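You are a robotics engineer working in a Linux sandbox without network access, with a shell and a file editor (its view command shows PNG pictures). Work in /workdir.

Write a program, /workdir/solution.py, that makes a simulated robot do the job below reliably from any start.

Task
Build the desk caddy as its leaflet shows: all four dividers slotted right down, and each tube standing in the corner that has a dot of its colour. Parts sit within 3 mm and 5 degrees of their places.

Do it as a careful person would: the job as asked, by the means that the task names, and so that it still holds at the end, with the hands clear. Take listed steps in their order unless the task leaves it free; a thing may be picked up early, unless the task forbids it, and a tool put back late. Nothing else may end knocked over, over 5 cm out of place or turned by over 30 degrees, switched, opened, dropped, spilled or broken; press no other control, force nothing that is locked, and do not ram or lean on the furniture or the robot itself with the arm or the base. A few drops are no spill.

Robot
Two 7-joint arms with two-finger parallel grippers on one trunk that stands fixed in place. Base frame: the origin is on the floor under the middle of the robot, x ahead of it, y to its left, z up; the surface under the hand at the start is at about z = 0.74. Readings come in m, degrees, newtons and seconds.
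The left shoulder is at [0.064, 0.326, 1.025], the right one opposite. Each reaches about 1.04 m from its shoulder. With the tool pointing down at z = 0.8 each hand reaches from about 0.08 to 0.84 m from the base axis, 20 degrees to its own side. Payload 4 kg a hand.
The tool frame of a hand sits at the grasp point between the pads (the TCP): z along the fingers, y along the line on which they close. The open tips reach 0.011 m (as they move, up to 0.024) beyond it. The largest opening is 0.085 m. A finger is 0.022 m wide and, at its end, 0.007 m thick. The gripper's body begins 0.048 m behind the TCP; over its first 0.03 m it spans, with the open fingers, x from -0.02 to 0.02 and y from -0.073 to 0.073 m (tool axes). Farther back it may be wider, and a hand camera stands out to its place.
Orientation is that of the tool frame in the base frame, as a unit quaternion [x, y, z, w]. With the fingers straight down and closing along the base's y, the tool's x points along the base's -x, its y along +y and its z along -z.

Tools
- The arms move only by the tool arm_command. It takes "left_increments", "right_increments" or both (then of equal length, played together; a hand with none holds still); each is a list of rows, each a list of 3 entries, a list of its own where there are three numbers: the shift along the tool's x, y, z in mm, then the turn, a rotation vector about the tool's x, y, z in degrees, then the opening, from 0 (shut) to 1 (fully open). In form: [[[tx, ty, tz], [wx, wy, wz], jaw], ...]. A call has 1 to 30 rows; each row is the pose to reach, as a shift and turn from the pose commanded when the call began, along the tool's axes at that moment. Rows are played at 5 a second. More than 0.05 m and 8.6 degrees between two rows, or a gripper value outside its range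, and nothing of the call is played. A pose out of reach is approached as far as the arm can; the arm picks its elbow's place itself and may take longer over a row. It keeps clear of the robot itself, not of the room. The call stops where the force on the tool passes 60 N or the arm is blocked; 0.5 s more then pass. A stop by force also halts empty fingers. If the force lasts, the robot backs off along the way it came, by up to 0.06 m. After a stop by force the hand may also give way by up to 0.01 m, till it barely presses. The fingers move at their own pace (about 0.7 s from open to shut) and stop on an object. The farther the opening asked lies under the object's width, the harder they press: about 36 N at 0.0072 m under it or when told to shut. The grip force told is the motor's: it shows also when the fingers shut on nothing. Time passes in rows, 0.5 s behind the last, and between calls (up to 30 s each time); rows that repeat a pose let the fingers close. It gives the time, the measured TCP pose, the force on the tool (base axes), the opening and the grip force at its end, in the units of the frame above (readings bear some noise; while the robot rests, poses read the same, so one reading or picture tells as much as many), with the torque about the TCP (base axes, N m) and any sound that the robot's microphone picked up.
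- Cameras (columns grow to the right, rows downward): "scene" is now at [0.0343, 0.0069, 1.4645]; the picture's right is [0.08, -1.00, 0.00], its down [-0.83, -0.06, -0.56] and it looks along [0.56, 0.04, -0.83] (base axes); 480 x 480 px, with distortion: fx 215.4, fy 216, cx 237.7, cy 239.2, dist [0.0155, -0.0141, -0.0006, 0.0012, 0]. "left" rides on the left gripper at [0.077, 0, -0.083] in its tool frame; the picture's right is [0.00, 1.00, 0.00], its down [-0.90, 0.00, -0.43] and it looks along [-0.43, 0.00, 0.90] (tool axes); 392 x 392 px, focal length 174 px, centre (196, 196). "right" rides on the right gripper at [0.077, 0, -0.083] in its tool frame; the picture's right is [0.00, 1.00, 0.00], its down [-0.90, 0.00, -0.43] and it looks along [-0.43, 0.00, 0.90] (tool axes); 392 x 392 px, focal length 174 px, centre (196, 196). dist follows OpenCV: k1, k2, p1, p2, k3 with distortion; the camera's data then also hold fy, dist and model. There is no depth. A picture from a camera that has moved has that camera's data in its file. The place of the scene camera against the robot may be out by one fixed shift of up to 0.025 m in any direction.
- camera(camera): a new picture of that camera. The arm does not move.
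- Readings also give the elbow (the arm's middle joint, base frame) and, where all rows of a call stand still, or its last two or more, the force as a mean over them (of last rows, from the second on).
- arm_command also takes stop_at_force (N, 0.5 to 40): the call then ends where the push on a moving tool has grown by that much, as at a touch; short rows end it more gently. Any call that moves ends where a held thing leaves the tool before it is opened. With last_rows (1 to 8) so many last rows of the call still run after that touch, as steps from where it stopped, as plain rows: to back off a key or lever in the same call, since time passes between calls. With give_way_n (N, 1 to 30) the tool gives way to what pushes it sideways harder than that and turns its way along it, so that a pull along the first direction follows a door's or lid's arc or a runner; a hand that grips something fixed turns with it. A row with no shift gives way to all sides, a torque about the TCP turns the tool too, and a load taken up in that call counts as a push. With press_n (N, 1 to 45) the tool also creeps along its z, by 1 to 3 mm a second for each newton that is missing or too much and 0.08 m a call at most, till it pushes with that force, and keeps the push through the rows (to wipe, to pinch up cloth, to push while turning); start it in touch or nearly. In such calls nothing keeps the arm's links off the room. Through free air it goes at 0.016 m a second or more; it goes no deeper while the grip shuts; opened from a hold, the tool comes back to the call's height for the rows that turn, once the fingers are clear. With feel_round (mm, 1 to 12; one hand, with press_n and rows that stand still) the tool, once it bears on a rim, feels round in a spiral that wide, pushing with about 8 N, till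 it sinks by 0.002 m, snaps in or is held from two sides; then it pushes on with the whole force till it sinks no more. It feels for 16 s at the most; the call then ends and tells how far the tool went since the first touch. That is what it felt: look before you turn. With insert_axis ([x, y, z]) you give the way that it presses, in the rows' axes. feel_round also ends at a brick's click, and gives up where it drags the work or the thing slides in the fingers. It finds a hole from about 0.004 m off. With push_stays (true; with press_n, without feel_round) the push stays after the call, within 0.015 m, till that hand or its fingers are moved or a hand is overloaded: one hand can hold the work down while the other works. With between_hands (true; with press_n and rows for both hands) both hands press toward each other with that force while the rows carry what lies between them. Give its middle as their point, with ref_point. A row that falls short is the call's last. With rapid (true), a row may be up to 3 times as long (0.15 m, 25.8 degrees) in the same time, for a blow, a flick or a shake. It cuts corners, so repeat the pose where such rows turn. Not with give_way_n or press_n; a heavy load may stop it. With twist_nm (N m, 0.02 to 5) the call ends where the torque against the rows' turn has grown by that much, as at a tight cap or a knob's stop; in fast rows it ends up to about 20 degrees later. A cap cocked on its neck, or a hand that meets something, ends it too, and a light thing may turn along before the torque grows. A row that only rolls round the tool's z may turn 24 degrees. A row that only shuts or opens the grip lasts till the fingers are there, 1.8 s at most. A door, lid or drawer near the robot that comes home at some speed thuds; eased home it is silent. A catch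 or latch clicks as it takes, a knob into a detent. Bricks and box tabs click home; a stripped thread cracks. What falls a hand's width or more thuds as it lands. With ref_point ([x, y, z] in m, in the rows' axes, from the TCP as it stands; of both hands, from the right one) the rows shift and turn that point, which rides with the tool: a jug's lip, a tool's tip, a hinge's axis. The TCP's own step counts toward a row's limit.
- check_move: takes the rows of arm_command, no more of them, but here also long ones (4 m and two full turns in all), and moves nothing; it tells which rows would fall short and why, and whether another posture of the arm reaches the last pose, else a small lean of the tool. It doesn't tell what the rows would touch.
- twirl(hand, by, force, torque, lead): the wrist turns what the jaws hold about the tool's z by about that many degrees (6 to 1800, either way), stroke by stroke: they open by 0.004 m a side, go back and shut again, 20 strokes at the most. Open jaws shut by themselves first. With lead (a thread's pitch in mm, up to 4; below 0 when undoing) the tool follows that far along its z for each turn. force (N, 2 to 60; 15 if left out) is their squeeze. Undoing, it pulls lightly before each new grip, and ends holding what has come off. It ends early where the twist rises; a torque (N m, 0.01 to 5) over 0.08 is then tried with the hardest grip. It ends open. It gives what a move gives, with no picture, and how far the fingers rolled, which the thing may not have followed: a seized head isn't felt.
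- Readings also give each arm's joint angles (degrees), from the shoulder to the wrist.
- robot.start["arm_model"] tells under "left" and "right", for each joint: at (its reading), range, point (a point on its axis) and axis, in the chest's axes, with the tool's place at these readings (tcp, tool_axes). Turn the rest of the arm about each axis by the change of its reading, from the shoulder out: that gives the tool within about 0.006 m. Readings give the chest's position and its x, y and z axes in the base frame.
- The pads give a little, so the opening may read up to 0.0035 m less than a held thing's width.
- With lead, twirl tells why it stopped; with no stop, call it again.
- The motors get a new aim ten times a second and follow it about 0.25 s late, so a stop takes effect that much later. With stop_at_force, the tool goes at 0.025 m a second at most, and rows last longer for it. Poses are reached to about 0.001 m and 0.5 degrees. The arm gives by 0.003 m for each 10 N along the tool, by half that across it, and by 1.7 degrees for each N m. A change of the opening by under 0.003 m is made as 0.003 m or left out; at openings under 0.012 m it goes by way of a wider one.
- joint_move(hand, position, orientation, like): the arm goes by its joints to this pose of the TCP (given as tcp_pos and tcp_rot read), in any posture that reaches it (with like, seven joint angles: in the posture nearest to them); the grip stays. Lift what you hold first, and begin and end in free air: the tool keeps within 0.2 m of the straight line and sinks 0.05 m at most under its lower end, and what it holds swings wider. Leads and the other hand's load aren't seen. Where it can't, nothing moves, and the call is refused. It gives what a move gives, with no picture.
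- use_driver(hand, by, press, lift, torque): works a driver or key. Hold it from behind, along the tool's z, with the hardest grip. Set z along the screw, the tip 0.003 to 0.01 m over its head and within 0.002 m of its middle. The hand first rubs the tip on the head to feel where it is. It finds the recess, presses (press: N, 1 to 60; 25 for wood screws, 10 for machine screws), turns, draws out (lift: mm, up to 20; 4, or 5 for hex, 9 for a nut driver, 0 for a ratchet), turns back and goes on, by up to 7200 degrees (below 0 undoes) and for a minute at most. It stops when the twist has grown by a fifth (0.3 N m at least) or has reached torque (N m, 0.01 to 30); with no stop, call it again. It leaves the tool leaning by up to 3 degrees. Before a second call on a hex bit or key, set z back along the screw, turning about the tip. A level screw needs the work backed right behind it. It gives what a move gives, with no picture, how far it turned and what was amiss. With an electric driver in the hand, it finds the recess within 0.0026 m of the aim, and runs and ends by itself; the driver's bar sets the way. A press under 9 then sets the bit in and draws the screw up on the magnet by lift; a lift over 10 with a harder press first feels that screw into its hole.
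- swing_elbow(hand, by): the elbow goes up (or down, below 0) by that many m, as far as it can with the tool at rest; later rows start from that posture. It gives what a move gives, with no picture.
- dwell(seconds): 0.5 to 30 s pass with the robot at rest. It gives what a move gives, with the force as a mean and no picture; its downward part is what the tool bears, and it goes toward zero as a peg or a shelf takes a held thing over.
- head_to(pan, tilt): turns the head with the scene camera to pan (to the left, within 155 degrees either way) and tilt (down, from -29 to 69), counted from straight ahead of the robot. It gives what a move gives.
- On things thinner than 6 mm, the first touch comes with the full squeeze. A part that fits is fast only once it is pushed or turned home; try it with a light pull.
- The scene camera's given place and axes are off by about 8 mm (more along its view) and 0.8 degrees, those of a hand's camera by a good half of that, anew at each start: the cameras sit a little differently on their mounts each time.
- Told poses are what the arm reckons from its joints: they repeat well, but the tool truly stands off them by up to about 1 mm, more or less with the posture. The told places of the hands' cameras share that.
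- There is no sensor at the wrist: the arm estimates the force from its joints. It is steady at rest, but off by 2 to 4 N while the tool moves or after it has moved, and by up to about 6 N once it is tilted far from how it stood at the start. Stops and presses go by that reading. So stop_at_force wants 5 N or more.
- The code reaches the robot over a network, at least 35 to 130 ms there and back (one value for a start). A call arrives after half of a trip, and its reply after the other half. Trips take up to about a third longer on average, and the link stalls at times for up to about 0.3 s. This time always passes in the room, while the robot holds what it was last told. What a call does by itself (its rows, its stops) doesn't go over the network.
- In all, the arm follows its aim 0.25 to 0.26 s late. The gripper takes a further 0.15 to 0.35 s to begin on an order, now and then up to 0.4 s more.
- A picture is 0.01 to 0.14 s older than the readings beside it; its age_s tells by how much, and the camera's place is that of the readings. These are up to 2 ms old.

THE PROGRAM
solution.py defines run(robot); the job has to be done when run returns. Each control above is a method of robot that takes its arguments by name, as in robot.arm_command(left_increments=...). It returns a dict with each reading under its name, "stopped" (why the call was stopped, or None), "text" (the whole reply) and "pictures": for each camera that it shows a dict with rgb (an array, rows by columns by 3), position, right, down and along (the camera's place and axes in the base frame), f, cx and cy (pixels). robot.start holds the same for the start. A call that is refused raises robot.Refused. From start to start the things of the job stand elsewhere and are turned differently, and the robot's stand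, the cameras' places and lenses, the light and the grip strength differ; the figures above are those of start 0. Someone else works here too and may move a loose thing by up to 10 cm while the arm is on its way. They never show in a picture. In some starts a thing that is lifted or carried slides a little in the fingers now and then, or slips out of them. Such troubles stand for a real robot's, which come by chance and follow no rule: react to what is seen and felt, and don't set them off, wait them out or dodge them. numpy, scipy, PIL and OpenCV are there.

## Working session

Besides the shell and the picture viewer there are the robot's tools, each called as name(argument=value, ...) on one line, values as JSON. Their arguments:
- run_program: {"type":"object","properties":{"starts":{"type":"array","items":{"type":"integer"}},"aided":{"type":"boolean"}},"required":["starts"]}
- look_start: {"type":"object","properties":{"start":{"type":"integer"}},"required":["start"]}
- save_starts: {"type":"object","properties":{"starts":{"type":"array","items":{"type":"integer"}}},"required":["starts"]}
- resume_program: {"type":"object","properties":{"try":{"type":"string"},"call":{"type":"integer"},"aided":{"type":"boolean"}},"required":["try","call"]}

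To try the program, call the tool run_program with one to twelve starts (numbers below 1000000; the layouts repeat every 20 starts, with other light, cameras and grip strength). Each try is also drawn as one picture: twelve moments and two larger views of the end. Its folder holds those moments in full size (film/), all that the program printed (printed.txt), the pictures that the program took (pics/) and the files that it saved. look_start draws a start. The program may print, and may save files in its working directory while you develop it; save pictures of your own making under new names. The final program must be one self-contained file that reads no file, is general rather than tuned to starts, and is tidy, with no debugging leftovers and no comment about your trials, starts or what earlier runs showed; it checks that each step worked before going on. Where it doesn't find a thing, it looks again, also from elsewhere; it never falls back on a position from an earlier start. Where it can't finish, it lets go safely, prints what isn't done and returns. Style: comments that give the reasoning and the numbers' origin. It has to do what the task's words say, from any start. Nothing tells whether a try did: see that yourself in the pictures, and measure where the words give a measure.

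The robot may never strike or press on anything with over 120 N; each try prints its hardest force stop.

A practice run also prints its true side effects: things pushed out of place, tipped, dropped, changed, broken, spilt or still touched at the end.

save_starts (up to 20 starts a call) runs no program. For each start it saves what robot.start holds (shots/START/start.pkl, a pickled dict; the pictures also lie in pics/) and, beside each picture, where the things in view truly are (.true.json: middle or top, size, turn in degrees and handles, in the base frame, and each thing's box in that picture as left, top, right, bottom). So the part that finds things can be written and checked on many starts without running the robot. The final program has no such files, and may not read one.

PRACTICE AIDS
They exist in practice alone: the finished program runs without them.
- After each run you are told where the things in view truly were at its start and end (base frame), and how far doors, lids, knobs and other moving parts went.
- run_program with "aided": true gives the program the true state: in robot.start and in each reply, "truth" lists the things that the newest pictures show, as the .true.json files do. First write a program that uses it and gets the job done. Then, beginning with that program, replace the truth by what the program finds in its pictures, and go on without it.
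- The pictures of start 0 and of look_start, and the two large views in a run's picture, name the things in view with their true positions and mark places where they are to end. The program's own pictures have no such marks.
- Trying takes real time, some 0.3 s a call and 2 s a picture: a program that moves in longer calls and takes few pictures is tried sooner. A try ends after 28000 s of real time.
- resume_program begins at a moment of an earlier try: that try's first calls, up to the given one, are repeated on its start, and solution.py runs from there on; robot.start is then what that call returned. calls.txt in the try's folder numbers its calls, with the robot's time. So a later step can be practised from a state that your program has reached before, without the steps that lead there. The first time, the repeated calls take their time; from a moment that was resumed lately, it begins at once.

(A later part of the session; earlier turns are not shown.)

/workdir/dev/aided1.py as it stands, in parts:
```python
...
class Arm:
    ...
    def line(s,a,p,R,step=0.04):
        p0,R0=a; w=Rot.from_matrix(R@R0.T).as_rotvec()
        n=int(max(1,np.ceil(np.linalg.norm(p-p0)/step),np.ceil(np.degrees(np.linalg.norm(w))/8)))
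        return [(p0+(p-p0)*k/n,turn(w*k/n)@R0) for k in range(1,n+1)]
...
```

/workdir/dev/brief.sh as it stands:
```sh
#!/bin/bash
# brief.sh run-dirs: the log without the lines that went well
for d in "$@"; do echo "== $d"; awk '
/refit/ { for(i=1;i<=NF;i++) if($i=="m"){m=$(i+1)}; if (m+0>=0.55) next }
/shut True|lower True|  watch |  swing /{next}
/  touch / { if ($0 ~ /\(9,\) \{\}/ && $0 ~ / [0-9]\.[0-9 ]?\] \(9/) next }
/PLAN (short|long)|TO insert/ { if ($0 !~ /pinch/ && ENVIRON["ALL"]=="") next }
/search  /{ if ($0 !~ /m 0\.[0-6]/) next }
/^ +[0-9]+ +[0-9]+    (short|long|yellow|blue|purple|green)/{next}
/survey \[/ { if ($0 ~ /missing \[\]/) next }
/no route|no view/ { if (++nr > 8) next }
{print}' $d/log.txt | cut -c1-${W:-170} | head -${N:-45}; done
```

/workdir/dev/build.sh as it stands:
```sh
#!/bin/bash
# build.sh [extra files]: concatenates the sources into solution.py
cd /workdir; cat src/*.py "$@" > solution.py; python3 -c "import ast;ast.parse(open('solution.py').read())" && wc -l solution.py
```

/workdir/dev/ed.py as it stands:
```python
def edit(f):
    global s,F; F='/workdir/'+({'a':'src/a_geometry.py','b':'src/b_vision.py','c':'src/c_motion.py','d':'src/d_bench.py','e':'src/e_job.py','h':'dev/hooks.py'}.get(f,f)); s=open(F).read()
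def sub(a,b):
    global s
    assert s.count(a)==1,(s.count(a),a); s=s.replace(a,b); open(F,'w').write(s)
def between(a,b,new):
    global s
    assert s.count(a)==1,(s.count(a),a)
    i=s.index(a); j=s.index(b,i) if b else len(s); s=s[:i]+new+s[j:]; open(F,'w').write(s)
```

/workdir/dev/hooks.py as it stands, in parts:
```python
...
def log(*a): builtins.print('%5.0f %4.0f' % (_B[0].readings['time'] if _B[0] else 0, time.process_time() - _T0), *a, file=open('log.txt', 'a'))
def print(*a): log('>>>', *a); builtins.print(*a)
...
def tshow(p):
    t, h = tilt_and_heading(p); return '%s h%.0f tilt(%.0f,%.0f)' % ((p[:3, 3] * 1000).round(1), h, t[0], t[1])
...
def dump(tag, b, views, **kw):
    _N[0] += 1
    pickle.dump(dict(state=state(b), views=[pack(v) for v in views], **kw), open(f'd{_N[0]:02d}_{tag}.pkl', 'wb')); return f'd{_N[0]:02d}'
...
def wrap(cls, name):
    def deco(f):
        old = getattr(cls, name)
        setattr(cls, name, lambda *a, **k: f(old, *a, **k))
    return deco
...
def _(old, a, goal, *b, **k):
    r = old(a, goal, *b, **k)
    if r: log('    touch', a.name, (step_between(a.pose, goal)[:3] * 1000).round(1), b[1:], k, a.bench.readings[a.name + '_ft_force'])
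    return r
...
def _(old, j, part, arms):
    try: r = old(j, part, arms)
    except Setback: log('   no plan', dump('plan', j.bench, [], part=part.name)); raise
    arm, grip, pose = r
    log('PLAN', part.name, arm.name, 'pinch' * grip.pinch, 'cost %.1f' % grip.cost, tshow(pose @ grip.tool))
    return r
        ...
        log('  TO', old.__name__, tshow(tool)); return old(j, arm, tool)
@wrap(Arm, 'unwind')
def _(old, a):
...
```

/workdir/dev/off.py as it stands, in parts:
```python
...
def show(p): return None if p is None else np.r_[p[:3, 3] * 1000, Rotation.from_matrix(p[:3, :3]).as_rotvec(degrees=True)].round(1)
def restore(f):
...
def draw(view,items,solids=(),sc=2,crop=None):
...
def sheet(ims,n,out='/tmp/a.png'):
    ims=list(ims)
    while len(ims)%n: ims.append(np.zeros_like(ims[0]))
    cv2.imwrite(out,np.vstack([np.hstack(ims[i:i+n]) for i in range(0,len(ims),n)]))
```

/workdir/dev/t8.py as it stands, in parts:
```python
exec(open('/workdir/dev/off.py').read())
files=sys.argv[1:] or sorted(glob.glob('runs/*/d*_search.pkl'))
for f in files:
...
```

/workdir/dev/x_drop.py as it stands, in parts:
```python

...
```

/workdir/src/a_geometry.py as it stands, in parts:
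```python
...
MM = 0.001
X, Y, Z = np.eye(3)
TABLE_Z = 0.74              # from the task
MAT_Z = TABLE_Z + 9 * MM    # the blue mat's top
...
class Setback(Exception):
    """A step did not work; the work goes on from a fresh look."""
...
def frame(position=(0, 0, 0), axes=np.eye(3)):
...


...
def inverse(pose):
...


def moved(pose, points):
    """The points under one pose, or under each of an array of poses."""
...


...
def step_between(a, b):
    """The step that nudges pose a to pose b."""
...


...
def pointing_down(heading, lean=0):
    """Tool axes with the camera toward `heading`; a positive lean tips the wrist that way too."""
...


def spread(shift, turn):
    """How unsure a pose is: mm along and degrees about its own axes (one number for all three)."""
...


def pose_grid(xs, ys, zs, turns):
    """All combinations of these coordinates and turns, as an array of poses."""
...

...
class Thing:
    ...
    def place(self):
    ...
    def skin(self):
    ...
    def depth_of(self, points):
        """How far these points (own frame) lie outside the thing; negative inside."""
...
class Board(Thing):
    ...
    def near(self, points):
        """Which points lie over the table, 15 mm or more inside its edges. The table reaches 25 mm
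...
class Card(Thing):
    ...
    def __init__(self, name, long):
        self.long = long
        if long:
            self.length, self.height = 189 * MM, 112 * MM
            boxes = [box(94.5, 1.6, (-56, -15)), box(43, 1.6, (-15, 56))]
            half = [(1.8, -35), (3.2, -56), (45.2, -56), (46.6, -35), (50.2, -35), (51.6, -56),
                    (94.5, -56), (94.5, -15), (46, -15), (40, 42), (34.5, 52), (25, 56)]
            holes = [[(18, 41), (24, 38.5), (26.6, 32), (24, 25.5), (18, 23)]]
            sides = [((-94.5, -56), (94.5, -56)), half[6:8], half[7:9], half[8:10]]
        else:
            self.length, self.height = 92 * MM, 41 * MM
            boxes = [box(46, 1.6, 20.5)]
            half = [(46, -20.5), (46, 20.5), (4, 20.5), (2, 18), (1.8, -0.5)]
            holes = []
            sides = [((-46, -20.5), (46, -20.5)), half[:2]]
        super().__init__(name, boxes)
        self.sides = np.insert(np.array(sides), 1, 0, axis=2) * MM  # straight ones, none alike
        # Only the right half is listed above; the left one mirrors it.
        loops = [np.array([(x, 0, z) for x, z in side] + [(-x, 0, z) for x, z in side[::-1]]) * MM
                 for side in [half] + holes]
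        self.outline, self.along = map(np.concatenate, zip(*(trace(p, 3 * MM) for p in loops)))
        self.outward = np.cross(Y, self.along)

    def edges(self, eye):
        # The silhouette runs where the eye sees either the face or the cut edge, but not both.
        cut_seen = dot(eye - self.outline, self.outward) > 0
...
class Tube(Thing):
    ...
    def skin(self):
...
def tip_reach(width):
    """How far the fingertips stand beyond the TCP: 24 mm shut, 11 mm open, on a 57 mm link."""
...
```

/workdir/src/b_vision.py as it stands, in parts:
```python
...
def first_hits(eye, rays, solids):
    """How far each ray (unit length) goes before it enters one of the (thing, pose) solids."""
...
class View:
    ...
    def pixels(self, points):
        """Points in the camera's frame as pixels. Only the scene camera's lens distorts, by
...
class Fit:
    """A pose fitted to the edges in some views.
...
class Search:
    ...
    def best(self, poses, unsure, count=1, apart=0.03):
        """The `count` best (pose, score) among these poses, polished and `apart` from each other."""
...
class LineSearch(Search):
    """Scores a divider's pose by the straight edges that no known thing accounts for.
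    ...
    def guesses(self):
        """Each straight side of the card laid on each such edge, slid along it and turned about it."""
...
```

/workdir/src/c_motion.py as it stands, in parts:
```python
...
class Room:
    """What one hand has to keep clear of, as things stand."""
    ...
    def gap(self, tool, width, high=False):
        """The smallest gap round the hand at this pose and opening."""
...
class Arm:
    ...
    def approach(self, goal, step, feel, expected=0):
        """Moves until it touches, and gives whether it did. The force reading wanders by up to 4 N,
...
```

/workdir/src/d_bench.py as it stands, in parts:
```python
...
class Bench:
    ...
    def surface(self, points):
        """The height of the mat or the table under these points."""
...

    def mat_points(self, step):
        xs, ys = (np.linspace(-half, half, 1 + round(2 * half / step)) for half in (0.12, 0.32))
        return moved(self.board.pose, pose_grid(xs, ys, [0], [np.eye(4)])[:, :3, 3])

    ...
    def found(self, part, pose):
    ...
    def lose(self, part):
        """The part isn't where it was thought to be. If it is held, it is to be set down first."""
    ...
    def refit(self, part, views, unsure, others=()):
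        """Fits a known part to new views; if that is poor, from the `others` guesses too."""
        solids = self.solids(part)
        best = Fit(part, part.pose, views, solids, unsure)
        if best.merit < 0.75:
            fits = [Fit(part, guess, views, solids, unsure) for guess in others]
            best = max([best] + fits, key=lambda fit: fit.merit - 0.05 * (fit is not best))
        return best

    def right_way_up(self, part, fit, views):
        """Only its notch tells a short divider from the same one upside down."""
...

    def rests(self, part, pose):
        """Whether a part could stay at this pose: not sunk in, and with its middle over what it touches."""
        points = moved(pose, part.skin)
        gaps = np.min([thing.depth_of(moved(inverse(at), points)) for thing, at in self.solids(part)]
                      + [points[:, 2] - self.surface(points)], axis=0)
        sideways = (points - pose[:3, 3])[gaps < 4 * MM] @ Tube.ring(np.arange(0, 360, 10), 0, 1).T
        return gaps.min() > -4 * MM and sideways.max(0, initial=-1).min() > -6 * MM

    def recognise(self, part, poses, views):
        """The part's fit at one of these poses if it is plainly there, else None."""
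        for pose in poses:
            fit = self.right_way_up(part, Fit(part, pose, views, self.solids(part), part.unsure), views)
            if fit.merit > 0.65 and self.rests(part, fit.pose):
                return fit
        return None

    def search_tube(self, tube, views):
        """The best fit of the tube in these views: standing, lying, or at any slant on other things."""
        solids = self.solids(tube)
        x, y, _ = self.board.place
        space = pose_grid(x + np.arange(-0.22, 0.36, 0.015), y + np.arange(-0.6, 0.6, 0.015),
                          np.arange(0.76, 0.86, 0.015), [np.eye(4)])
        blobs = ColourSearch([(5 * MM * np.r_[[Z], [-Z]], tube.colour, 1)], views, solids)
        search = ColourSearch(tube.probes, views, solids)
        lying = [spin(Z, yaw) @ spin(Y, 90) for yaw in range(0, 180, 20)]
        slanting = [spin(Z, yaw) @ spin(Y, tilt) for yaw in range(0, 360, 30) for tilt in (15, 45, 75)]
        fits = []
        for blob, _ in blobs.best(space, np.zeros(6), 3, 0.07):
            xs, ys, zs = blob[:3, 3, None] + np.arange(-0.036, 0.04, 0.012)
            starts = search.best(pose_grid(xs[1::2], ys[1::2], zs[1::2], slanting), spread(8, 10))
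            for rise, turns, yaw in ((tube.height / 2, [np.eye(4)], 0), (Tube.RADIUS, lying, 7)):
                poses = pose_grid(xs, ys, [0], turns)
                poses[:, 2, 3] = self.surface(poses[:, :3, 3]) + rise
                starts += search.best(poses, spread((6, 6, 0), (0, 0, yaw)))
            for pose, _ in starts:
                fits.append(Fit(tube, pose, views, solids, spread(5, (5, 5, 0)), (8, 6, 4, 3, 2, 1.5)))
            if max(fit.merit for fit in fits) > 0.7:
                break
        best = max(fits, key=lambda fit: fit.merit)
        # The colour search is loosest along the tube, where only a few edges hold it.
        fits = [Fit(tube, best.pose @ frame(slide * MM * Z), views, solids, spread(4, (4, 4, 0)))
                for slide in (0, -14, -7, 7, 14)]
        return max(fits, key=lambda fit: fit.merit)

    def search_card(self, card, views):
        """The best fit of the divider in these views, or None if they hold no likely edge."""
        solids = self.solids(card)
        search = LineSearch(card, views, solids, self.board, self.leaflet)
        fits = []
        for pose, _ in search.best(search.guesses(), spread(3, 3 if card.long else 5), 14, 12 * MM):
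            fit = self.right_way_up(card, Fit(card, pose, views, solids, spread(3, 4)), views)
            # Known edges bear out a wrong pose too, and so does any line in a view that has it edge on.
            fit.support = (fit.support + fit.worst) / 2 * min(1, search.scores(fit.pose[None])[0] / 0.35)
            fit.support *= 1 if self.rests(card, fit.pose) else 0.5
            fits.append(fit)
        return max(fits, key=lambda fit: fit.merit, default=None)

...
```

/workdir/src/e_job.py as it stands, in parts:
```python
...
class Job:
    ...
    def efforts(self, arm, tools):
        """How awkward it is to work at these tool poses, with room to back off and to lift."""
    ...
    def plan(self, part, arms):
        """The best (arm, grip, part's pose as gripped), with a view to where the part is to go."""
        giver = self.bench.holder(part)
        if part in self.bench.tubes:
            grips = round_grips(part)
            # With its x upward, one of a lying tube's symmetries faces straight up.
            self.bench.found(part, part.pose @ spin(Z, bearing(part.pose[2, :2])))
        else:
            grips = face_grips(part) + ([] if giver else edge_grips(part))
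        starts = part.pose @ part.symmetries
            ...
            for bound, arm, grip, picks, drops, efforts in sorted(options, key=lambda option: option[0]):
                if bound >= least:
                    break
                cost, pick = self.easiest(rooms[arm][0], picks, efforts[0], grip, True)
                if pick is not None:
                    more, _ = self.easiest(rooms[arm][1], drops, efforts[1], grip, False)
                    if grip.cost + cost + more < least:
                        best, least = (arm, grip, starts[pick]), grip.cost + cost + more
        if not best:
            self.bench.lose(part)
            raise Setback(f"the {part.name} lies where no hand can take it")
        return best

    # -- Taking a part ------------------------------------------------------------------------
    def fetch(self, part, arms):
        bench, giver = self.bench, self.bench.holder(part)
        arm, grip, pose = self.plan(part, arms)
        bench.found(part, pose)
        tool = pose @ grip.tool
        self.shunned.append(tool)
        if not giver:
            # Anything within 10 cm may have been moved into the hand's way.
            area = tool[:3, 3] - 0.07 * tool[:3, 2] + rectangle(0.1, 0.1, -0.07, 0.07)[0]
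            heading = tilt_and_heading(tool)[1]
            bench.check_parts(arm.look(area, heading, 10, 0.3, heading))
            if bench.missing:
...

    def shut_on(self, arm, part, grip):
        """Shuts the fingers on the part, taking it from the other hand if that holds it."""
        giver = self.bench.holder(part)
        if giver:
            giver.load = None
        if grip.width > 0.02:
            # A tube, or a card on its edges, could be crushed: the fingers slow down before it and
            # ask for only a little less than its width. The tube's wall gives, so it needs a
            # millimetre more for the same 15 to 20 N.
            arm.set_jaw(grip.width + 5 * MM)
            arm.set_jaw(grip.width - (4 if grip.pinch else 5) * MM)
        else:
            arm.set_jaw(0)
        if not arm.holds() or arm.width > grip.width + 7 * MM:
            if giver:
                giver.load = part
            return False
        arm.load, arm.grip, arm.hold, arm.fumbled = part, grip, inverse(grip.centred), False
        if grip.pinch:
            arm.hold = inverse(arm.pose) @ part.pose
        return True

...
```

```bash
cd /workdir && cat > /tmp/e6.py <<'EOF'
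exec(open('/workdir/dev/ed.py').read())
edit('a')
sub('''        self.outward = np.cross(Y, self.along)
''','''        self.outward = np.cross(Y, self.along)
        self.ridges = np.concatenate([np.stack([loop, np.roll(loop, 1, axis=0)], 1) + s * self.THICKNESS / 2 * Y
                                      for loop in loops for s in (-1, 1)])
''')
EOF
python3 /tmp/e6.py; python3 dev/t8.py runs/020*/d*search.pkl runs/015_start7/d*search.pkl 2>&1 | cut -c1-160
```

```text
020_start10/d04_search.pkl m 0.91 n 387 err 1 [ 552.6 -105.3  787.2] slope 90 [54. 76. 67. 79.] 1.8s
020_start8/d04_search.pkl m 0.87 n 407 err 1 [447.9  -4.5 795.3] slope 90 [52. 84. 65. 80.] 1.6s
020_start8/d12_search.pkl m 0.48 n 84 err 95 [645.  291.3 813.5] slope 80 [50. 75. 87. 53.] 1.5s
020_start8/d13_search.pkl m 0.40 n 270 err 222 [745.8 182.1 746.5] slope 4 [40. 15. 41. 52.] 1.5s
020_start8/d14_search.pkl m 0.87 n 402 err 1 [526.9 288.6 763.3] slope 2 [28. 37.  7. 32.] 1.4s
020_start8/d15_search.pkl m 0.92 n 403 err 1 [526.8 288.8 762.5] slope 1 [34. 33. 32. 23.] 1.6s
015_start7/d04_search.pkl m 0.83 n 254 err 3 [394.7 204.3 768.8] slope 82 [68. 75. 49. 88.] 1.5s
015_start7/d12_search.pkl m 0.97 n 386 err 1 [489.  100.1 752. ] slope 1 [38. 41. 29. 22.] 1.7s
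015_start7/d16_search.pkl m 0.97 n 399 err 1 [489.3  99.9 752.2] slope 0 [32. 32. 32. 32.] 1.8s
```

```bash
cd /workdir && cat > /tmp/t.py <<'EOF'
exec(open('/workdir/dev/off.py').read())
b,V,d=restore('runs/020_start8/d12_search.pkl'); card=b.named[d['part']]
solids=b.solids(card); s=LineSearch(card,V,solids,b.board,b.leaflet)
print(show(b.cards[3].pose),show(b.leaflet.pose))
res=s.best(s.guesses(), spread(3,5), 14, 12*MM)
for pose,sc in res: print(show(pose),'%.2f'%sc,b.rests(card,pose))
ims=[]
for v,L in zip(V,s.lines):
    im=np.ascontiguousarray(draw(v,[],sc=1.4))
    for a,c in L: cv2.line(im,tuple(int(x) for x in (a+.5)*1.4),tuple(int(x) for x in (c+.5)*1.4),(0,0,255),1)
    for p in v.pixels(moved(inverse(v.pose)@res[0][0],card.outline)): cv2.circle(im,tuple(int(x) for x in (p+.5)*1.4),1,(255,0,0),-1)
    ims.append(im)
sheet(ims,2)
EOF
python3 /tmp/t.py 2>&1 | grep -v Warn
```

```text
[634.8 303.7 804.   -1.5  -1.4  90.1] [727.1 -12.2 740.   -0.7  20.    3.9]
[ 671.1  455.   770.8    1.6 -157.1  -85.4] 0.46 False
[645.6 290.4 814.2 -55.6 -71.4 -81.1] 0.46 False
[673.9 429.8 789.2  51.2  -1.1  -0.3] 0.45 False
[651.8 433.2 784.6  53.9   4.5   2.5] 0.44 False
[669.3 424.5 793.8  48.2  -4.   -1.8] 0.44 False
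[670.  299.  786.5 -35.2  62.5  44.4] 0.44 False
[ 689.   450.   775.  -121.2   -3.1    1.8] 0.43 False
[652.  300.3 805.4 -48.8 -73.  -81. ] 0.42 False
[635.3 429.1 790.   48.8  -6.1  -3.8] 0.40 False
[658.3 286.8 814.3 -38.   67.2  42.5] 0.39 False
[656.3 303.7 792.6 -49.8 -71.4 -83.4] 0.39 False
[666.8 297.5 801.4 -35.4  61.3  44.7] 0.37 True
[666.7 269.5 812.3  10.1  77.6   6. ] 0.35 False
[571.9 540.1 754.9 -53.3 -47.4  85.1] 0.35 False
```

View /tmp/a.png

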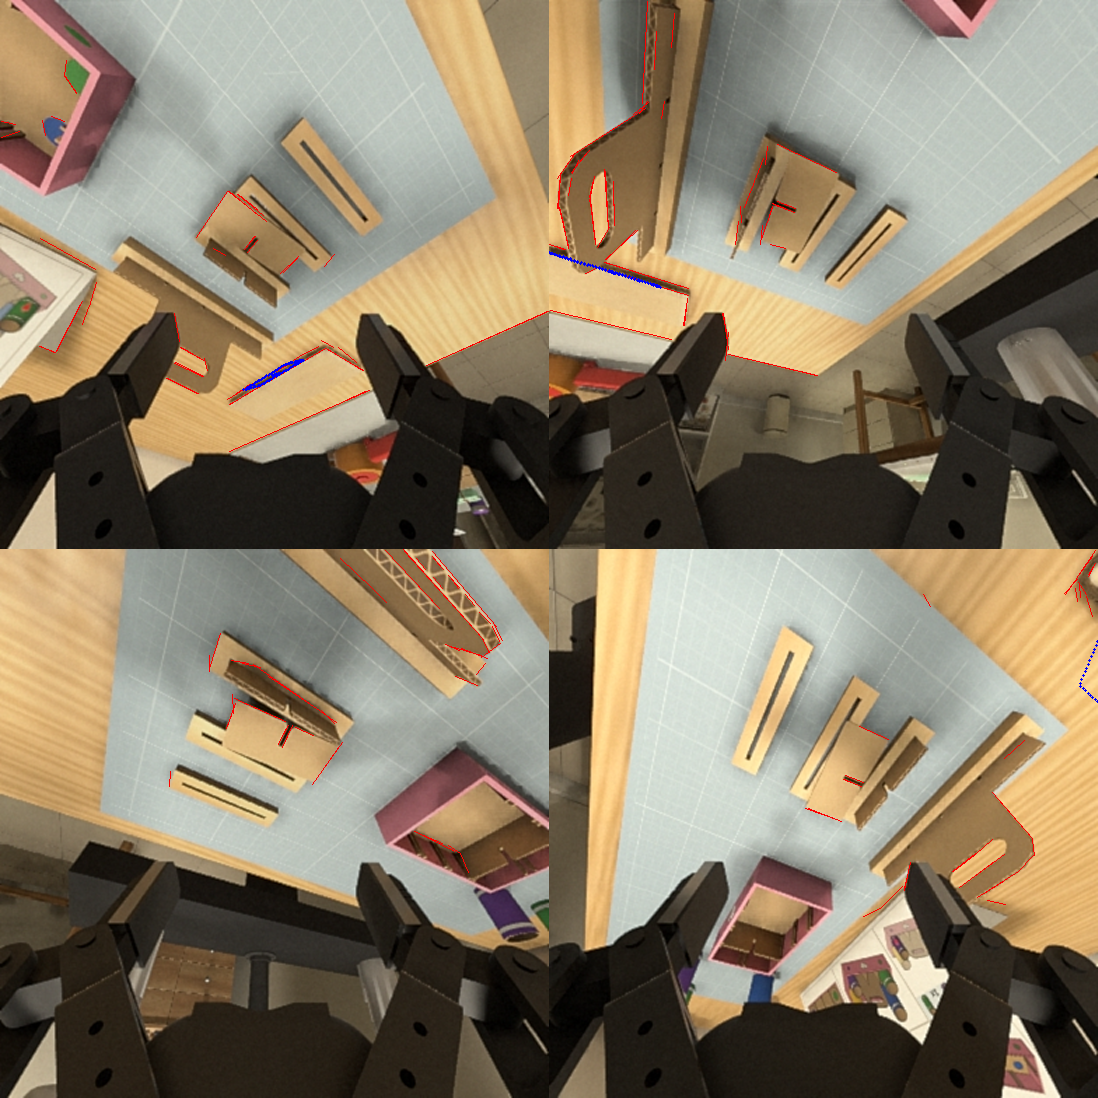

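```bash
cd /workdir && cat > /tmp/e7.py <<'EOF'
exec(open('/workdir/dev/ed.py').read())
edit('d')
between('''        fits = []
        for pose, _ in search.best(search.guesses()''','''            fit = self.right_way_up(card, Fit(card, pose, views, solids, spread(3, 4))''','''        rough = search.best(search.guesses(), spread(3, 3 if card.long else 5), 50, 8 * MM)
        fits = []
        for pose in [pose for pose, _ in rough if self.rests(card, pose)][:10]:
''')
EOF
python3 /tmp/e7.py; python3 dev/t8.py 2>&1 | cut -c1-160
```

```text
015_start5/d02_search.pkl m 0.25 n 449 err 645 [ 582.7 -291.3  802. ] slope 85 [65. 52. 75. 90.] 2.5s
runs/015_start5/d03_search.pkl None
runs/015_start5/d04_search.pkl None
015_start7/d04_search.pkl m 0.93 n 286 err 1 [391.8 203.9 768.5] slope 89 [60. 82. 58. 80.] 2.1s
015_start7/d12_search.pkl m 0.97 n 386 err 1 [489.  100.1 752.1] slope 0 [37. 41. 29. 22.] 2.8s
015_start7/d16_search.pkl m 0.97 n 399 err 1 [489.3  99.9 752.2] slope 0 [32. 32. 32. 32.] 2.7s
018_start5/d45_search.pkl m 0.47 n 78 err 473 [769.8 532.9 759.2] slope 62 [16.  9.  3. 23.] 1.9s
018_start5/d46_search.pkl m 0.33 n 140 err 208 [701.2 210.6 750.5] slope 23 [20. 15. 42. 38.] 1.9s
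018_start5/d49_search.pkl m 0.40 n 117 err 561 [419.9 695.  762. ] slope 88 [35. 27. 40. 43.] 2.0s
018_start5/d50_search.pkl m 0.49 n 363 err 411 [627.1 533.5 762.5] slope 75 [53. 60. 90. 80.] 2.5s
runs/018_start5/d54_search.pkl None
018_start5/d55_search.pkl m 0.36 n 294 err 450 [598.2 580.5 742.5] slope 7 [54. 42. 49. 61.] 1.9s
018_start5/d59_search.pkl m 0.52 n 370 err 418 [669.9 525.3 762.8] slope 73 [46. 61. 90. 83.] 2.7s
runs/018_start5/d60_search.pkl None
018_start5/d63_search.pkl m 0.43 n 273 err 425 [621.5 549.1 746.5] slope 11 [44. 42. 15. 38.] 2.1s
018_start5/d64_search.pkl m 0.47 n 394 err 403 [654.6 515.7 763. ] slope 69 [74. 90. 54. 69.] 2.6s
020_start10/d04_search.pkl m 0.91 n 386 err 1 [ 552.7 -105.3  787.3] slope 90 [54. 76. 67. 79.] 2.8s
020_start8/d04_search.pkl m 0.87 n 407 err 1 [447.9  -4.5 795.3] slope 90 [52. 84. 65. 80.] 2.6s
020_start8/d12_search.pkl m 0.90 n 407 err 1 [526.6 288.8 762.4] slope 1 [27. 31. 27. 25.] 2.4s
020_start8/d13_search.pkl m 0.40 n 270 err 222 [745.8 182.1 746.5] slope 4 [40. 15. 41. 52.] 2.5s
020_start8/d14_search.pkl m 0.87 n 402 err 1 [526.6 288.7 762.7] slope 0 [27. 37.  8. 30.] 1.9s
020_start8/d15_search.pkl m 0.92 n 403 err 1 [526.8 288.8 762.5] slope 1 [34. 33. 32. 23.] 2.5s
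```

```bash
cd /workdir && cat > /tmp/e8.py <<'EOF'
exec(open('/workdir/dev/ed.py').read())
edit('d')
between('''    def rests(self, part, pose):''','''    def recognise''','''    def gaps(self, part, pose):
        """How far each point of the part's skin would be from other things and the ground."""
        points = moved(pose, part.skin)
        return np.min([thing.depth_of(moved(inverse(at), points)) for thing, at in self.solids(part)]
                      + [points[:, 2] - self.surface(points)], axis=0)

    def rests(self, part, pose):
        """Whether a part could stay at this pose: not sunk in, and with its middle over what it touches."""
        gaps = self.gaps(part, pose)
        sideways = part.skin[gaps < 4 * MM] @ pose[:3, :3].T @ COMPASS.T
        return gaps.min() > -4 * MM and sideways.max(0, initial=-1).min() > -6 * MM

''')
sub('''    def mat_points(self, step):''','''    def slides(self, part):
        """Level shifts that nothing bars and that take the part away from higher things, the best first."""
        above = np.concatenate([moved(pose, thing.skin) for thing, pose in self.solids(part)])
        above = cKDTree(above[above[:, 2] > part.place[2] + 15 * MM, :2])
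        points, snug = moved(part.pose, part.skin), min(self.gaps(part, part.pose).min(), 0)
        merits = {}
        for direction in COMPASS:
            for distance in np.arange(5, 101, 5) * MM:
                shift = distance * direction
                if self.gaps(part, frame(shift) @ part.pose).min() < snug - MM or not self.board.near(points + shift).all():
                    break
                merits[tuple(shift)] = np.minimum(above.query((points + shift)[:, :2])[0], 0.05).mean() - 0.05 * distance
        return [np.array(shift) for shift in sorted(merits, key=merits.get, reverse=True)]

    def mat_points(self, step):''')
edit('a')
sub('''TABLE_Z = 0.74 ''','''COMPASS = np.array([(np.cos(turn), np.sin(turn), 0) for turn in np.radians(range(0, 360, 10))])
TABLE_Z = 0.74 ''')
edit('e')
sub('''        """The best (arm, grip, part's pose as gripped), with a view to where the part is to go."""''',
    '''        """The best (arm, grip, part's pose as gripped), with a view to where the part is to go, or None."""''')
sub('''        if not best:
            self.bench.lose(part)
            raise Setback(f"the {part.name} lies where no hand can take it")
        return best
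''','''        return best
''')
sub('''        arm, grip, pose = self.plan(part, arms)
''','''        plan = self.plan(part, arms)
        if not plan:
            if not giver:
                self.drag(part)
            bench.lose(part)
            raise Setback(f"no hand could take the {part.name} as it lay")
        arm, grip, pose = plan
''')
sub('''    def shut_on(self, arm, part, grip):''','''    def drag(self, part):
        """Draws a part that is hemmed in toward the open, under the shut fingertips."""
        reach = 0.45 * np.ptp(part.corners, axis=0).max()
        eyes = part.place + 0.2 * Z + np.r_[[0 * X], reach / 2 * COMPASS[::3], reach * COMPASS[::3]]
        spots = [eye - first_hits(eye, -Z[None], [(part, part.pose)]) * Z for eye in eyes]
        tools = pose_grid([0], [0], [tip_reach(0)], [pointing_down(heading) for heading in range(0, 360, 15)])
        rooms = {arm: Room(arm, [part]) for arm in self.bench.arms}
        ways = [(self.efforts(arm, tool[None])[0] + 30 * np.linalg.norm(spot - part.place), arm, tool)
                for spot in spots if np.isfinite(spot).all() for tool in frame(spot) @ tools for arm in rooms]
        ways = [(arm, tool) for cost, arm, tool in sorted(ways, key=lambda way: way[0])
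                if cost < np.inf and rooms[arm].gap(frame(2 * MM * Z) @ tool, 0) > 1.5 * MM]
        for shift, (arm, tool) in itertools.product(self.bench.slides(part)[:60:3], ways[:40]):
            if all(rooms[arm].gap(frame(2 * MM * Z + share * shift) @ tool, 0) > 1.5 * MM for share in (1, 0.7, 0.4)):
                arm.jaw = 0
                arm.go(frame(self.BACK * Z) @ tool)
                if arm.approach(frame(-10 * MM * Z) @ tool, 3 * MM, 6, expected=14 * MM):
                    arm.shift(-2 * MM * Z)      # the arm gives by 3 mm for each 10 N
                    arm.shift(shift, 4 * MM, feel=12)
                arm.shift(self.BACK * Z)
                return

    def shut_on(self, arm, part, grip):''')
edit('h')
between('''    try: r = old(j, part, arms)''','''    arm, grip, pose = r''','''    r = old(j, part, arms)
    if not r: log('   no plan', dump('plan', j.bench, [], part=part.name), show(part.pose)); return r
''')
sub('''@wrap(Arm, 'unwind')''','''@wrap(Job, 'drag')
def _(old, j, part):
    log('  DRAG', part.name, [s.round(3) for s in j.bench.slides(part)[:2]]); old(j, part); log('   dragged', [tshow(a.aim) for a in j.bench.arms])
@wrap(Arm, 'unwind')''')
sub("(step_between(a.pose, goal)[:3] * 1000).round(1), b[1:], k, a.bench.readings[a.name + '_ft_force'])","(step_between(a.pose, goal)[:3] * 1000).round(1), b[1:], k, a.bench.readings[a.name + '_ft_force'])")
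edit('dev/brief.sh')
sub(r'''/\(9,\) \{\}/ && $0 ~ / [0-9]\.[0-9 ]?\] \(9/''', r'''/\(7,\) \{\}/ && $0 ~ / [0-9]\.[0-9 ]?\] \(7/''')
EOF
python3 /tmp/e8.py; cat > /tmp/t.py <<'EOF'
exec(open('/workdir/dev/off.py').read())
b,V,d=restore('runs/020_start8/d17_plan.pkl'); card=b.named[d['part']]
b.found(card,b.missing[card])
t=time.time(); print([s*1000 for s in b.slides(card)[:5]], time.time()-t)
j=Job.__new__(Job); j.bench=b; j.shunned=[]
def go(a,goal): print(a.name,show(goal)); raise KeyError
Arm.go=go
try: j.drag(card)
except KeyError: pass
print(time.time()-t)
for s in b.slides(card)[:1]:
    p=card.pose; card.pose=frame(s)@p; print(j.plan(card,b.arms) is not None); card.pose=p
b.cards[2].pose=None; print('without 3', j.plan(card,b.arms) is not None)
EOF
python3 /tmp/t.py; grep -n "" runs/020_start8/calls.txt | awk -F: '$1>168 && $1<176' | cut -c1-120; grep -c "" runs/020_start8/calls.txt
```

```text
[array([-39.39,  -6.95,   0.  ]), array([-40.,   0.,   0.]), array([-39.39,   6.95,   0.  ]), array([-37.59, -13.68,   0.  ]), array([-35.,   0.,   0.])] 0.7617537975311279
left [526.8 288.8 843.3 180.    0.    0. ]
2.690598964691162
True
without 3 True
169:169 267.4 s arm_command
170:170 270.4 s arm_command
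171:171 273.0 s arm_command
172:172 274.0 s dwell
173:173 274.1 s camera
174:174 277.4 s arm_command
175:175 278.4 s dwell
350<string>:1838: RuntimeWarning: invalid value encountered in multiply
```

```bash
cd /workdir && cat > /tmp/e9.py <<'EOF'
exec(open('/workdir/dev/ed.py').read())
edit('e')
sub('''        spots = [eye - first_hits(eye, -Z[None], [(part, part.pose)]) * Z for eye in eyes]
''','''        depths = [first_hits(eye, -Z[None], [(part, part.pose)]) for eye in eyes]
        spots = [eye - depth * Z for eye, depth in zip(eyes, depths) if depth < np.inf]
''')
sub("for spot in spots if np.isfinite(spot).all() for tool","for spot in spots for tool")
EOF
python3 /tmp/e9.py; dev/build.sh dev/hooks.py
```

```text
2198 solution.py
```

resume_program(try="020_start8", call=170, aided=true)

```text
start 8: the program ran to its end; ended at 897 s after 417 calls; force stops 0; side effects: none; picture: runs/021_start8/film.png
truly, at the start (base frame, m): short divider middle [0.562, 0.304, 0.769], turned -90.0 degrees; short divider middle [0.502, 0.304, 0.769], turned -90.0 degrees; short divider middle [0.442, 0.304, 0.769], turned -90.0 degrees; long handle divider middle [0.635, 0.304, 0.805], turned -90.0 degrees; blue paper tube middle [0.622, -0.146, 0.804], turned -90.0 degrees; yellow paper tube middle [0.668, -0.272, 0.804], turned 17.0 degrees; green paper tube middle [0.499, -0.294, 0.789], turned -153.0 degrees; purple paper tube middle [0.478, -0.147, 0.789], turned 16.0 degrees; caddy shell middle [0.552, 0.044, 0.772], turned -90.0 degrees; desk caddy project board middle [0.512, 0.044, 0.752], turned -90.0 degrees; desk caddy leaflet middle [0.817, -0.007, 0.873], turned -85.0 degrees
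truly, at the end (base frame, m): short divider middle [0.552, 0.092, 0.773], turned 0.0 degrees; short divider middle [0.552, 0.044, 0.773], turned -180.0 degrees; short divider middle [0.552, -0.004, 0.773], turned -180.0 degrees; long handle divider middle [0.552, 0.044, 0.809], turned -90.0 degrees; blue paper tube middle [0.576, 0.116, 0.808], turned -62.0 degrees; yellow paper tube middle [0.577, -0.028, 0.808], turned -9.0 degrees; green paper tube middle [0.528, 0.117, 0.793], turned -175.0 degrees; purple paper tube middle [0.528, -0.029, 0.793], turned 12.0 degrees; cardboard base middle [0.708, 0.531, 0.745], turned 95.0 degrees
Setback: the left hand didn't get hold of the short divider 2
The caddy is built.
```

```bash
cd /workdir; head -60 runs/021_start8/log.txt | cut -c1-210 | sed -n 5,48p
```

```text
  373    8     search  yellow tube 10 ('m 0.86 n 115', array([ 667.9, -272.5,  804. ,   -0.1,   -0.2,    0. ]), 'err [-0.1 -0.5  0. ] rel [-0.1 -0.2  0. ] yaw 17.0 tilt 0 (fit 0.0 0.3)')
  373    9     search  blue tube 10 ('m 0.91 n 293', array([ 621.6, -146.3,  804. ,   -0. ,    0.2,   -0. ]), 'err [-0.4 -0.3 -0. ] rel [-0.4 -0.  -0. ] yaw -90.0 tilt 0 (fit -0.0 0.2)')
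  373   10     search  purple tube 10 ('m 0.82 n 283', array([ 477.8, -147.2,  789.3,    0.2,   -0.1,   -0. ]), 'err [-0.2 -0.2  0.3] rel [-0.2  0.1  0.3] yaw 16.0 tilt 0 (fit -0.0 0.2)')
  373   11     search  green tube 10 ('m 0.85 n 168', array([ 498.7, -294.4,  789. ,    0. ,    0.2,   -0. ]), 'err [-0.3 -0.4 -0. ] rel [-0.3 -0.1 -0. ] yaw -153.0 tilt 0 (fit 0.0 0.2)')
  373   11    short divider 1 None
  373   11    short divider 2 err [-25.9  15.6   6.3] rel [-25.9  15.9   6.3] yaw -84.0 tilt 90 (fit 90.5 2.4)
  373   11    short divider 3 err [ 0.1 -0.3 -0.2] rel [ 0.2  0.  -0.2] yaw -90.0 tilt 0 (fit 90.1 1.7)
  373   11    long divider err [-0.2 -0.3 -1. ] rel [-0.1 -0.  -1. ] yaw -90.0 tilt 0 (fit 90.1 0.2)
  373   11    yellow tube err [-0.1 -0.5  0. ] rel [-0.1 -0.2  0. ] yaw 17.0 tilt 0 (fit 0.0 0.3)
  373   11    blue tube err [-0.4 -0.3 -0. ] rel [-0.4 -0.  -0. ] yaw -90.0 tilt 0 (fit -0.0 0.2)
  373   11    purple tube err [-0.2 -0.2  0.3] rel [-0.2  0.1  0.3] yaw 16.0 tilt 0 (fit -0.0 0.2)
  373   11    green tube err [-0.3 -0.4 -0. ] rel [-0.3 -0.1 -0. ] yaw -153.0 tilt 0 (fit 0.0 0.2)
  373   11 survey [array([ 3.7,  4. ,  3.3,  0.2, -0.1, -0.4]), array([-2.3, -3. ,  5.8,  0.3, -0.3, -0. ])] [-0.81  0.07  0.  ] board [511.6  43.8 749.    0.    0.    0. ] shell [552.   43.7 749.    0.    0.  
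  422   12     swing right [ 29.  38. -26.  86.  41.  56.  94.] [ 35.  36. -15.  86.  33.  53.  99.] 1.2 s None
  430   13 PLAN short divider 2 left  cost 0.0 [500.1 304.6 793.8] h-90 tilt(-0,-2)
  438   13     refit fetch d04 short divider 2 m 0.62 n 87 [-0.  -0.3  0.   0.7 -0.  -0.3] err [-26.2  15.6   6.3] rel [-26.1  15.9   6.3] yaw -84.0 tilt 90 (fit -89.8 3.1)
  442   13     shut False 0.0 24.8 [-0.2, -1.3, 2.7]
  445   13 >>> Setback: the left hand didn't get hold of the short divider 2
  445   13        [497. 305. 849.] F[ 0. -1.  0.] q[  0.  30.  -4. 108.   3.  40.  84.] [ 469. -416. 1021.] F[ 2. -1. -0.] q[ 3. 17. 20. 92. -6. 72. 18.]
  468   13     swing left [  8.  41.  28.  81. -28.  82. -20.] [  4.  40.  21.  80. -24.  81. -23.] 1.2 s None
  473   13     swing left [ 25.  27.  41. 106. -34.  54. -87.] [ 19.  25.  31. 106. -29.  52. -92.] 1.2 s None
  474   16     search d05 short divider 2 4 ('m 0.91 n 408', array([526.5, 288.8, 763. , -71.8,  65.2, -64.2]), 'err [-0.5 -0.2 -0. ] rel [-0.4  0.1 -0. ] yaw -84.0 tilt 90 (fit -83.9 90.1)')
  482   17 PLAN short divider 2 left pinch cost 2.8 [521.9 332.3 787.1] h96 tilt(-24,-2)
  491   17     refit fetch d08 short divider 2 m 0.83 n 102 [-1.4 -0.2 -0.  -0.4  0.3 -0.7] err [-0.6  1.2  0.1] rel [-0.6  1.5  0.1] yaw -84.0 tilt 90 (fit -84.1 90.6)
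  498   17     shut True 0.0408 17.7 [-1.4, 0.7, 7.6]
  501   17   TO hand_over [424.5 155.1 917.3] h14 tilt(-50,7)
  508   17     refit hand_over d09 short divider 2 m 0.87 n 101 [ 1.7  0.1  0.5 -1.   2.3 -0.7] err [ 0.7  0.2 -0. ] rel [ 0.8  0.5 -0. ] yaw -157.0 tilt 45 (fit -156.8 45.9)
  508   17 PLAN short divider 2 right  cost 0.0 [397.4 105.9 917. ] h24 tilt(42,17)
  514   17     refit fetch d10 short divider 2 m 0.92 n 172 [-1.  -0.6 -0.1 -0.1  0.   0. ] err [-0.  -0.4 -0.6] rel [ 0.  -0.1 -0.6] yaw -157.0 tilt 45 (fit 23.2 45.8)
  518   17     shut True 0.0032 26.7 [0.0, 0.9, -0.2]
  523   17   TO insert [552.   43.7 797.5] h0 tilt(0,0)
  532   18     watch left [553.5 133.9 951.8] h90 tilt(-40,0) eye [ -0. 203. 146.]
  534   18     refit line_up d11 short divider 2 m 0.92 n 139 [-0.8 -0.1  0.4 -0.7  0.3 -0.2] err [-0.5 -0.7 -0.7] rel [-0.4 -0.4 -0.7] yaw -180.0 tilt 0 (fit 0.1 0.9)
  543   18     touch right [-0.2  0.2  5.8] (7,) {} [1.1, 1.5, 0.4]
  543   18     lower True from [-0.1 -0.1] to [ 0.2  0.1 -0.2] [1.1, 1.5, 0.4] [-0.3, -0.14, 0.29] q [ 46.  56.  20.  67. -20.  60. -24.]
  548   18     refit inspect d12 short divider 2 m 0.91 n 141 [-0.4 -0.3  1.   0.1  0.1 -0.1] err [-0.3 -1.4  0.8] rel [-0.2 -1.1  0.8] yaw -180.0 tilt 0 (fit 0.1 0.4)
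  558   18 PLAN short divider 3 left  cost 0.0 [561.4 303.7 793.3] h-90 tilt(0,-2)
  567   19     refit fetch d14 short divider 3 m 0.90 n 86 [ 0.6 -0.7 -0.3 -1.3  0.3 -0.1] err [-0.6 -0.8 -0.5] rel [-0.5 -0.5 -0.5] yaw -90.0 tilt 0 (fit -90.0 0.5)
  572   19     shut True 0.0032 26.8 [0.1, 0.4, 0.9]
  574   19   TO insert [551.8  92.1 797.5] h0 tilt(0,0)
  584   19     watch right [553.7   2.  952.9] h-90 tilt(40,0) eye [   0. -203.  146.]
  586   19     refit line_up d15 short divider 3 m 0.89 n 134 [-0.5 -0.   0.5  0.8 -0.6  0.1] err [-0.4 -0.4 -0.7] rel [-0.4 -0.1 -0.7] yaw 0.0 tilt 1 (fit -0.0 1.3)
  589   19     refit line_up d16 short divider 3 m 0.90 n 137 [-0.1  0.1 -0.2  0.8 -0.2 -0.3] err [ 0.4 -0.4 -0.9] rel [ 0.5 -0.2 -0.9] yaw 0.0 tilt 1 (fit -0.3 0.6)
  598   19     touch left [ 0.2 -0.5  5.9] (7,) {} [-2.2, -3.1, 3.8]
```

```bash
cd /workdir && cat > dev/x_cards.py <<'EOF'

# ---- development only: cards only, several drops each
class _Count(collections.Counter):
    def __contains__(s, k): return s[k] >= 2
    def add(s, k): s[k] += 1
_DROPPED = _Count(); P_DROP = 0.45
@wrap(Job, 'advance')
def _(old, j, part):
    if part in j.bench.tubes and not j.bench.missing: raise KeyError('cards done')
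    return old(j, part)
EOF
dev/build.sh dev/hooks.py dev/x_drop.py dev/x_cards.py
```

```text
2225 solution.py
```

run_program(starts=[13,17,18,19], aided=true)

```text
start 13: the program ran to its end; ended at 877 s after 534 calls; force stops 0; side effects: none; picture: runs/022_start13/film.png
truly, at the start (base frame, m): short divider middle [0.562, 0.204, 0.769], turned -90.0 degrees; short divider middle [0.502, 0.204, 0.769], turned -90.0 degrees; short divider middle [0.442, 0.204, 0.769], turned -90.0 degrees; long handle divider middle [0.635, 0.204, 0.805], turned -90.0 degrees; blue paper tube middle [0.628, -0.279, 0.804], turned 119.0 degrees; yellow paper tube middle [0.611, -0.359, 0.804], turned 29.0 degrees; green paper tube middle [0.517, -0.411, 0.789], turned 86.0 degrees; purple paper tube middle [0.475, -0.197, 0.789], turned 154.0 degrees; caddy shell middle [0.552, -0.056, 0.772], turned -90.0 degrees; desk caddy project board middle [0.512, -0.056, 0.752], turned -90.0 degrees; desk caddy leaflet middle [0.838, -0.031, 0.873], turned -91.0 degrees
truly, at the end (base frame, m): short divider middle [0.525, -0.176, 0.773], turned -1.0 degrees; short divider middle [0.524, -0.224, 0.773], turned 179.0 degrees; short divider middle [0.523, -0.273, 0.773], turned -1.0 degrees; long handle divider middle [0.524, -0.224, 0.809], turned -91.0 degrees; blue paper tube middle [0.628, -0.279, 0.804], turned 119.0 degrees; yellow paper tube middle [0.611, -0.359, 0.804], turned 29.0 degrees; green paper tube middle [0.517, -0.411, 0.789], turned 86.0 degrees; purple paper tube middle [0.452, -0.217, 0.789], turned 126.0 degrees; caddy shell middle [0.524, -0.224, 0.772], turned -91.0 degrees; desk caddy project board middle [0.512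, -0.056, 0.752], turned -90.0 degrees; desk caddy leaflet middle [0.838, -0.031, 0.873], turned -91.0 degrees
Setback: the short divider 1 slipped from the left hand
Setback: the short divider 1 slipped from the left hand
Setback: the short divider 2 slipped from the left hand
Setback: the short divider 2 slipped from the left hand
Setback: the left hand didn't get hold of the short divider 2
Setback: the long divider has shifted in the left hand
Setback: the long divider slipped from the left hand
Setback: the shell wasn't where it had been

start 17: the program ran to its end; ended at 951 s after 573 calls; force stops 0; side effects: none; picture: runs/022_start17/film.png
truly, at the start (base frame, m): short divider middle [0.612, 0.304, 0.769], turned -90.0 degrees; short divider middle [0.552, 0.304, 0.769], turned -90.0 degrees; short divider middle [0.492, 0.304, 0.769], turned -90.0 degrees; long handle divider middle [0.685, 0.304, 0.805], turned -90.0 degrees; blue paper tube middle [0.673, -0.164, 0.804], turned 105.0 degrees; yellow paper tube middle [0.726, -0.248, 0.804], turned -133.0 degrees; green paper tube middle [0.555, -0.332, 0.789], turned -71.0 degrees; purple paper tube middle [0.515, -0.191, 0.789], turned -134.0 degrees; desk caddy project board middle [0.562, 0.044, 0.752], turned -90.0 degrees; caddy shell middle [0.602, 0.044, 0.772], turned -90.0 degrees; desk caddy leaflet middle [0.89, 0.068, 0.873], turned -100.0 degrees
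truly, at the end (base frame, m): short divider middle [0.619, 0.202, 0.751], turned -40.0 degrees; short divider middle [0.602, 0.044, 0.773], turned 179.0 degrees; short divider middle [0.601, -0.005, 0.773], turned -1.0 degrees; long handle divider middle [0.687, 0.304, 0.805], turned -90.0 degrees; blue paper tube middle [0.673, -0.164, 0.804], turned 104.0 degrees; yellow paper tube middle [0.726, -0.248, 0.804], turned -133.0 degrees; green paper tube middle [0.555, -0.332, 0.789], turned -72.0 degrees; purple paper tube middle [0.515, -0.191, 0.789], turned -134.0 degrees; cardboard base middle [0.728, 0.543, 0.745], turned 78.0 degrees
Setback: the short divider 1 slipped from the left hand
Setback: the short divider 2 slipped from the left hand
Setback: the short divider 2 slipped from the left hand
Setback: the short divider 2 isn't where it was
Setback: the short divider 3 slipped from the left hand
Setback: the left hand didn't get hold of the short divider 3
Setback: the left hand was held up: stopped in row 1 (left hand): the held thing left the tool; the commanded pose is now the measured one
Setback: the short divider 3 slipped from the left hand
Setback: the left hand didn't get hold of the short divider 3
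Setback: the left hand didn't get hold of the short divider 3
Setback: the left hand finds no clear way
Setback: the left hand didn't get hold of the short divider 3
Setback: no hand could take the short divider 3 as it lay
Not in place: short divider 3, long divider, yellow tube, blue tube, purple tube, green tube

start 18: the program ran to its end; ended at 705 s after 428 calls; force stops 0; side effects: none; picture: runs/022_start18/film.png
truly, at the start (base frame, m): short divider middle [0.562, 0.354, 0.769], turned -90.0 degrees; short divider middle [0.502, 0.354, 0.769], turned -90.0 degrees; short divider middle [0.442, 0.354, 0.769], turned -90.0 degrees; long handle divider middle [0.635, 0.354, 0.805], turned -90.0 degrees; blue paper tube middle [0.65, -0.034, 0.804], turned -60.0 degrees; yellow paper tube middle [0.611, -0.194, 0.804], turned 10.0 degrees; green paper tube middle [0.484, -0.236, 0.789], turned -22.0 degrees; purple paper tube middle [0.485, -0.055, 0.789], turned 167.0 degrees; caddy shell middle [0.552, 0.094, 0.772], turned -90.0 degrees; desk caddy project board middle [0.512, 0.094, 0.752], turned -90.0 degrees; cardboard base middle [0.784, 0.586, 0.745], turned 70.0 degrees
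truly, at the end (base frame, m): short divider middle [0.554, 0.144, 0.773], turned 179.0 degrees; short divider middle [0.553, 0.096, 0.773], turned 179.0 degrees; short divider middle [0.552, 0.048, 0.773], turned 179.0 degrees; long handle divider middle [0.553, 0.096, 0.809], turned -91.0 degrees; blue paper tube middle [0.65, -0.034, 0.804], turned -60.0 degrees; yellow paper tube middle [0.611, -0.194, 0.804], turned 10.0 degrees; green paper tube middle [0.484, -0.236, 0.789], turned -22.0 degrees; purple paper tube middle [0.485, -0.055, 0.789], turned 167.0 degrees; caddy shell middle [0.553, 0.096, 0.772], turned -91.0 degrees; desk caddy project board middle [0.512, 0.094, 0.752], turned -90.0 degrees; desk caddy leaflet middle [0.842, 0.042, 0.873], turned -83.0 degrees
Setback: the short divider 1 slipped from the left hand
Setback: the short divider 2 slipped from the left hand
Setback: the short divider 2 slipped from the left hand
Setback: the short divider 3 slipped from the left hand
Setback: the short divider 3 slipped from the left hand
Setback: the long divider slipped from the left hand
Setback: the long divider slipped from the left hand

start 19: the program ran to its end; ended at 669 s after 387 calls; force stops 0; side effects: none; picture: runs/022_start19/film.png
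truly, at the start (base frame, m): short divider middle [0.562, 0.354, 0.769], turned -90.0 degrees; short divider middle [0.502, 0.354, 0.769], turned -90.0 degrees; short divider middle [0.442, 0.354, 0.769], turned -90.0 degrees; long handle divider middle [0.635, 0.354, 0.805], turned -90.0 degrees; blue paper tube middle [0.618, -0.066, 0.804], turned -119.0 degrees; yellow paper tube middle [0.678, -0.177, 0.804], turned 28.0 degrees; green paper tube middle [0.469, -0.22, 0.789], turned 25.0 degrees; purple paper tube middle [0.53, -0.045, 0.789], turned -177.0 degrees; caddy shell middle [0.552, 0.094, 0.772], turned -90.0 degrees; desk caddy project board middle [0.512, 0.094, 0.752], turned -90.0 degrees; cardboard base middle [0.614, 0.581, 0.745], turned 92.0 degrees; desk caddy leaflet middle [0.826, 0.132, 0.873], turned -98.0 degrees
truly, at the end (base frame, m): short divider middle [0.562, 0.354, 0.769], turned -90.0 degrees; short divider middle [0.518, 0.263, 0.769], turned -122.0 degrees; short divider middle [0.552, 0.046, 0.773], turned 180.0 degrees; long handle divider middle [0.637, 0.354, 0.805], turned -90.0 degrees; blue paper tube middle [0.618, -0.066, 0.804], turned -119.0 degrees; yellow paper tube middle [0.678, -0.177, 0.804], turned 28.0 degrees; green paper tube middle [0.469, -0.22, 0.789], turned 25.0 degrees; purple paper tube middle [0.53, -0.045, 0.789], turned -177.0 degrees; cardboard base middle [0.614, 0.581, 0.745], turned 92.0 degrees
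Setback: the short divider 1 slipped from the left hand
Setback: the short divider 1 slipped from the left hand
Setback: the short divider 2 slipped from the left hand
Setback: the left hand was held up: stopped in row 2 (left hand): the held thing left the tool; the commanded pose is now the measured one
Setback: no hand could take the short divider 2 as it lay
Setback: no hand could take the short divider 2 as it lay
Setback: no hand could take the short divider 2 as it lay
Setback: no hand could take the short divider 2 as it lay
Setback: no hand could take the short divider 2 as it lay
Setback: no hand could take the short divider 2 as it lay
Setback: the short divider 2 slipped from the left hand
Not in place: short divider 2, short divider 3, long divider, yellow tube, blue tube, purple tube, green tube
```

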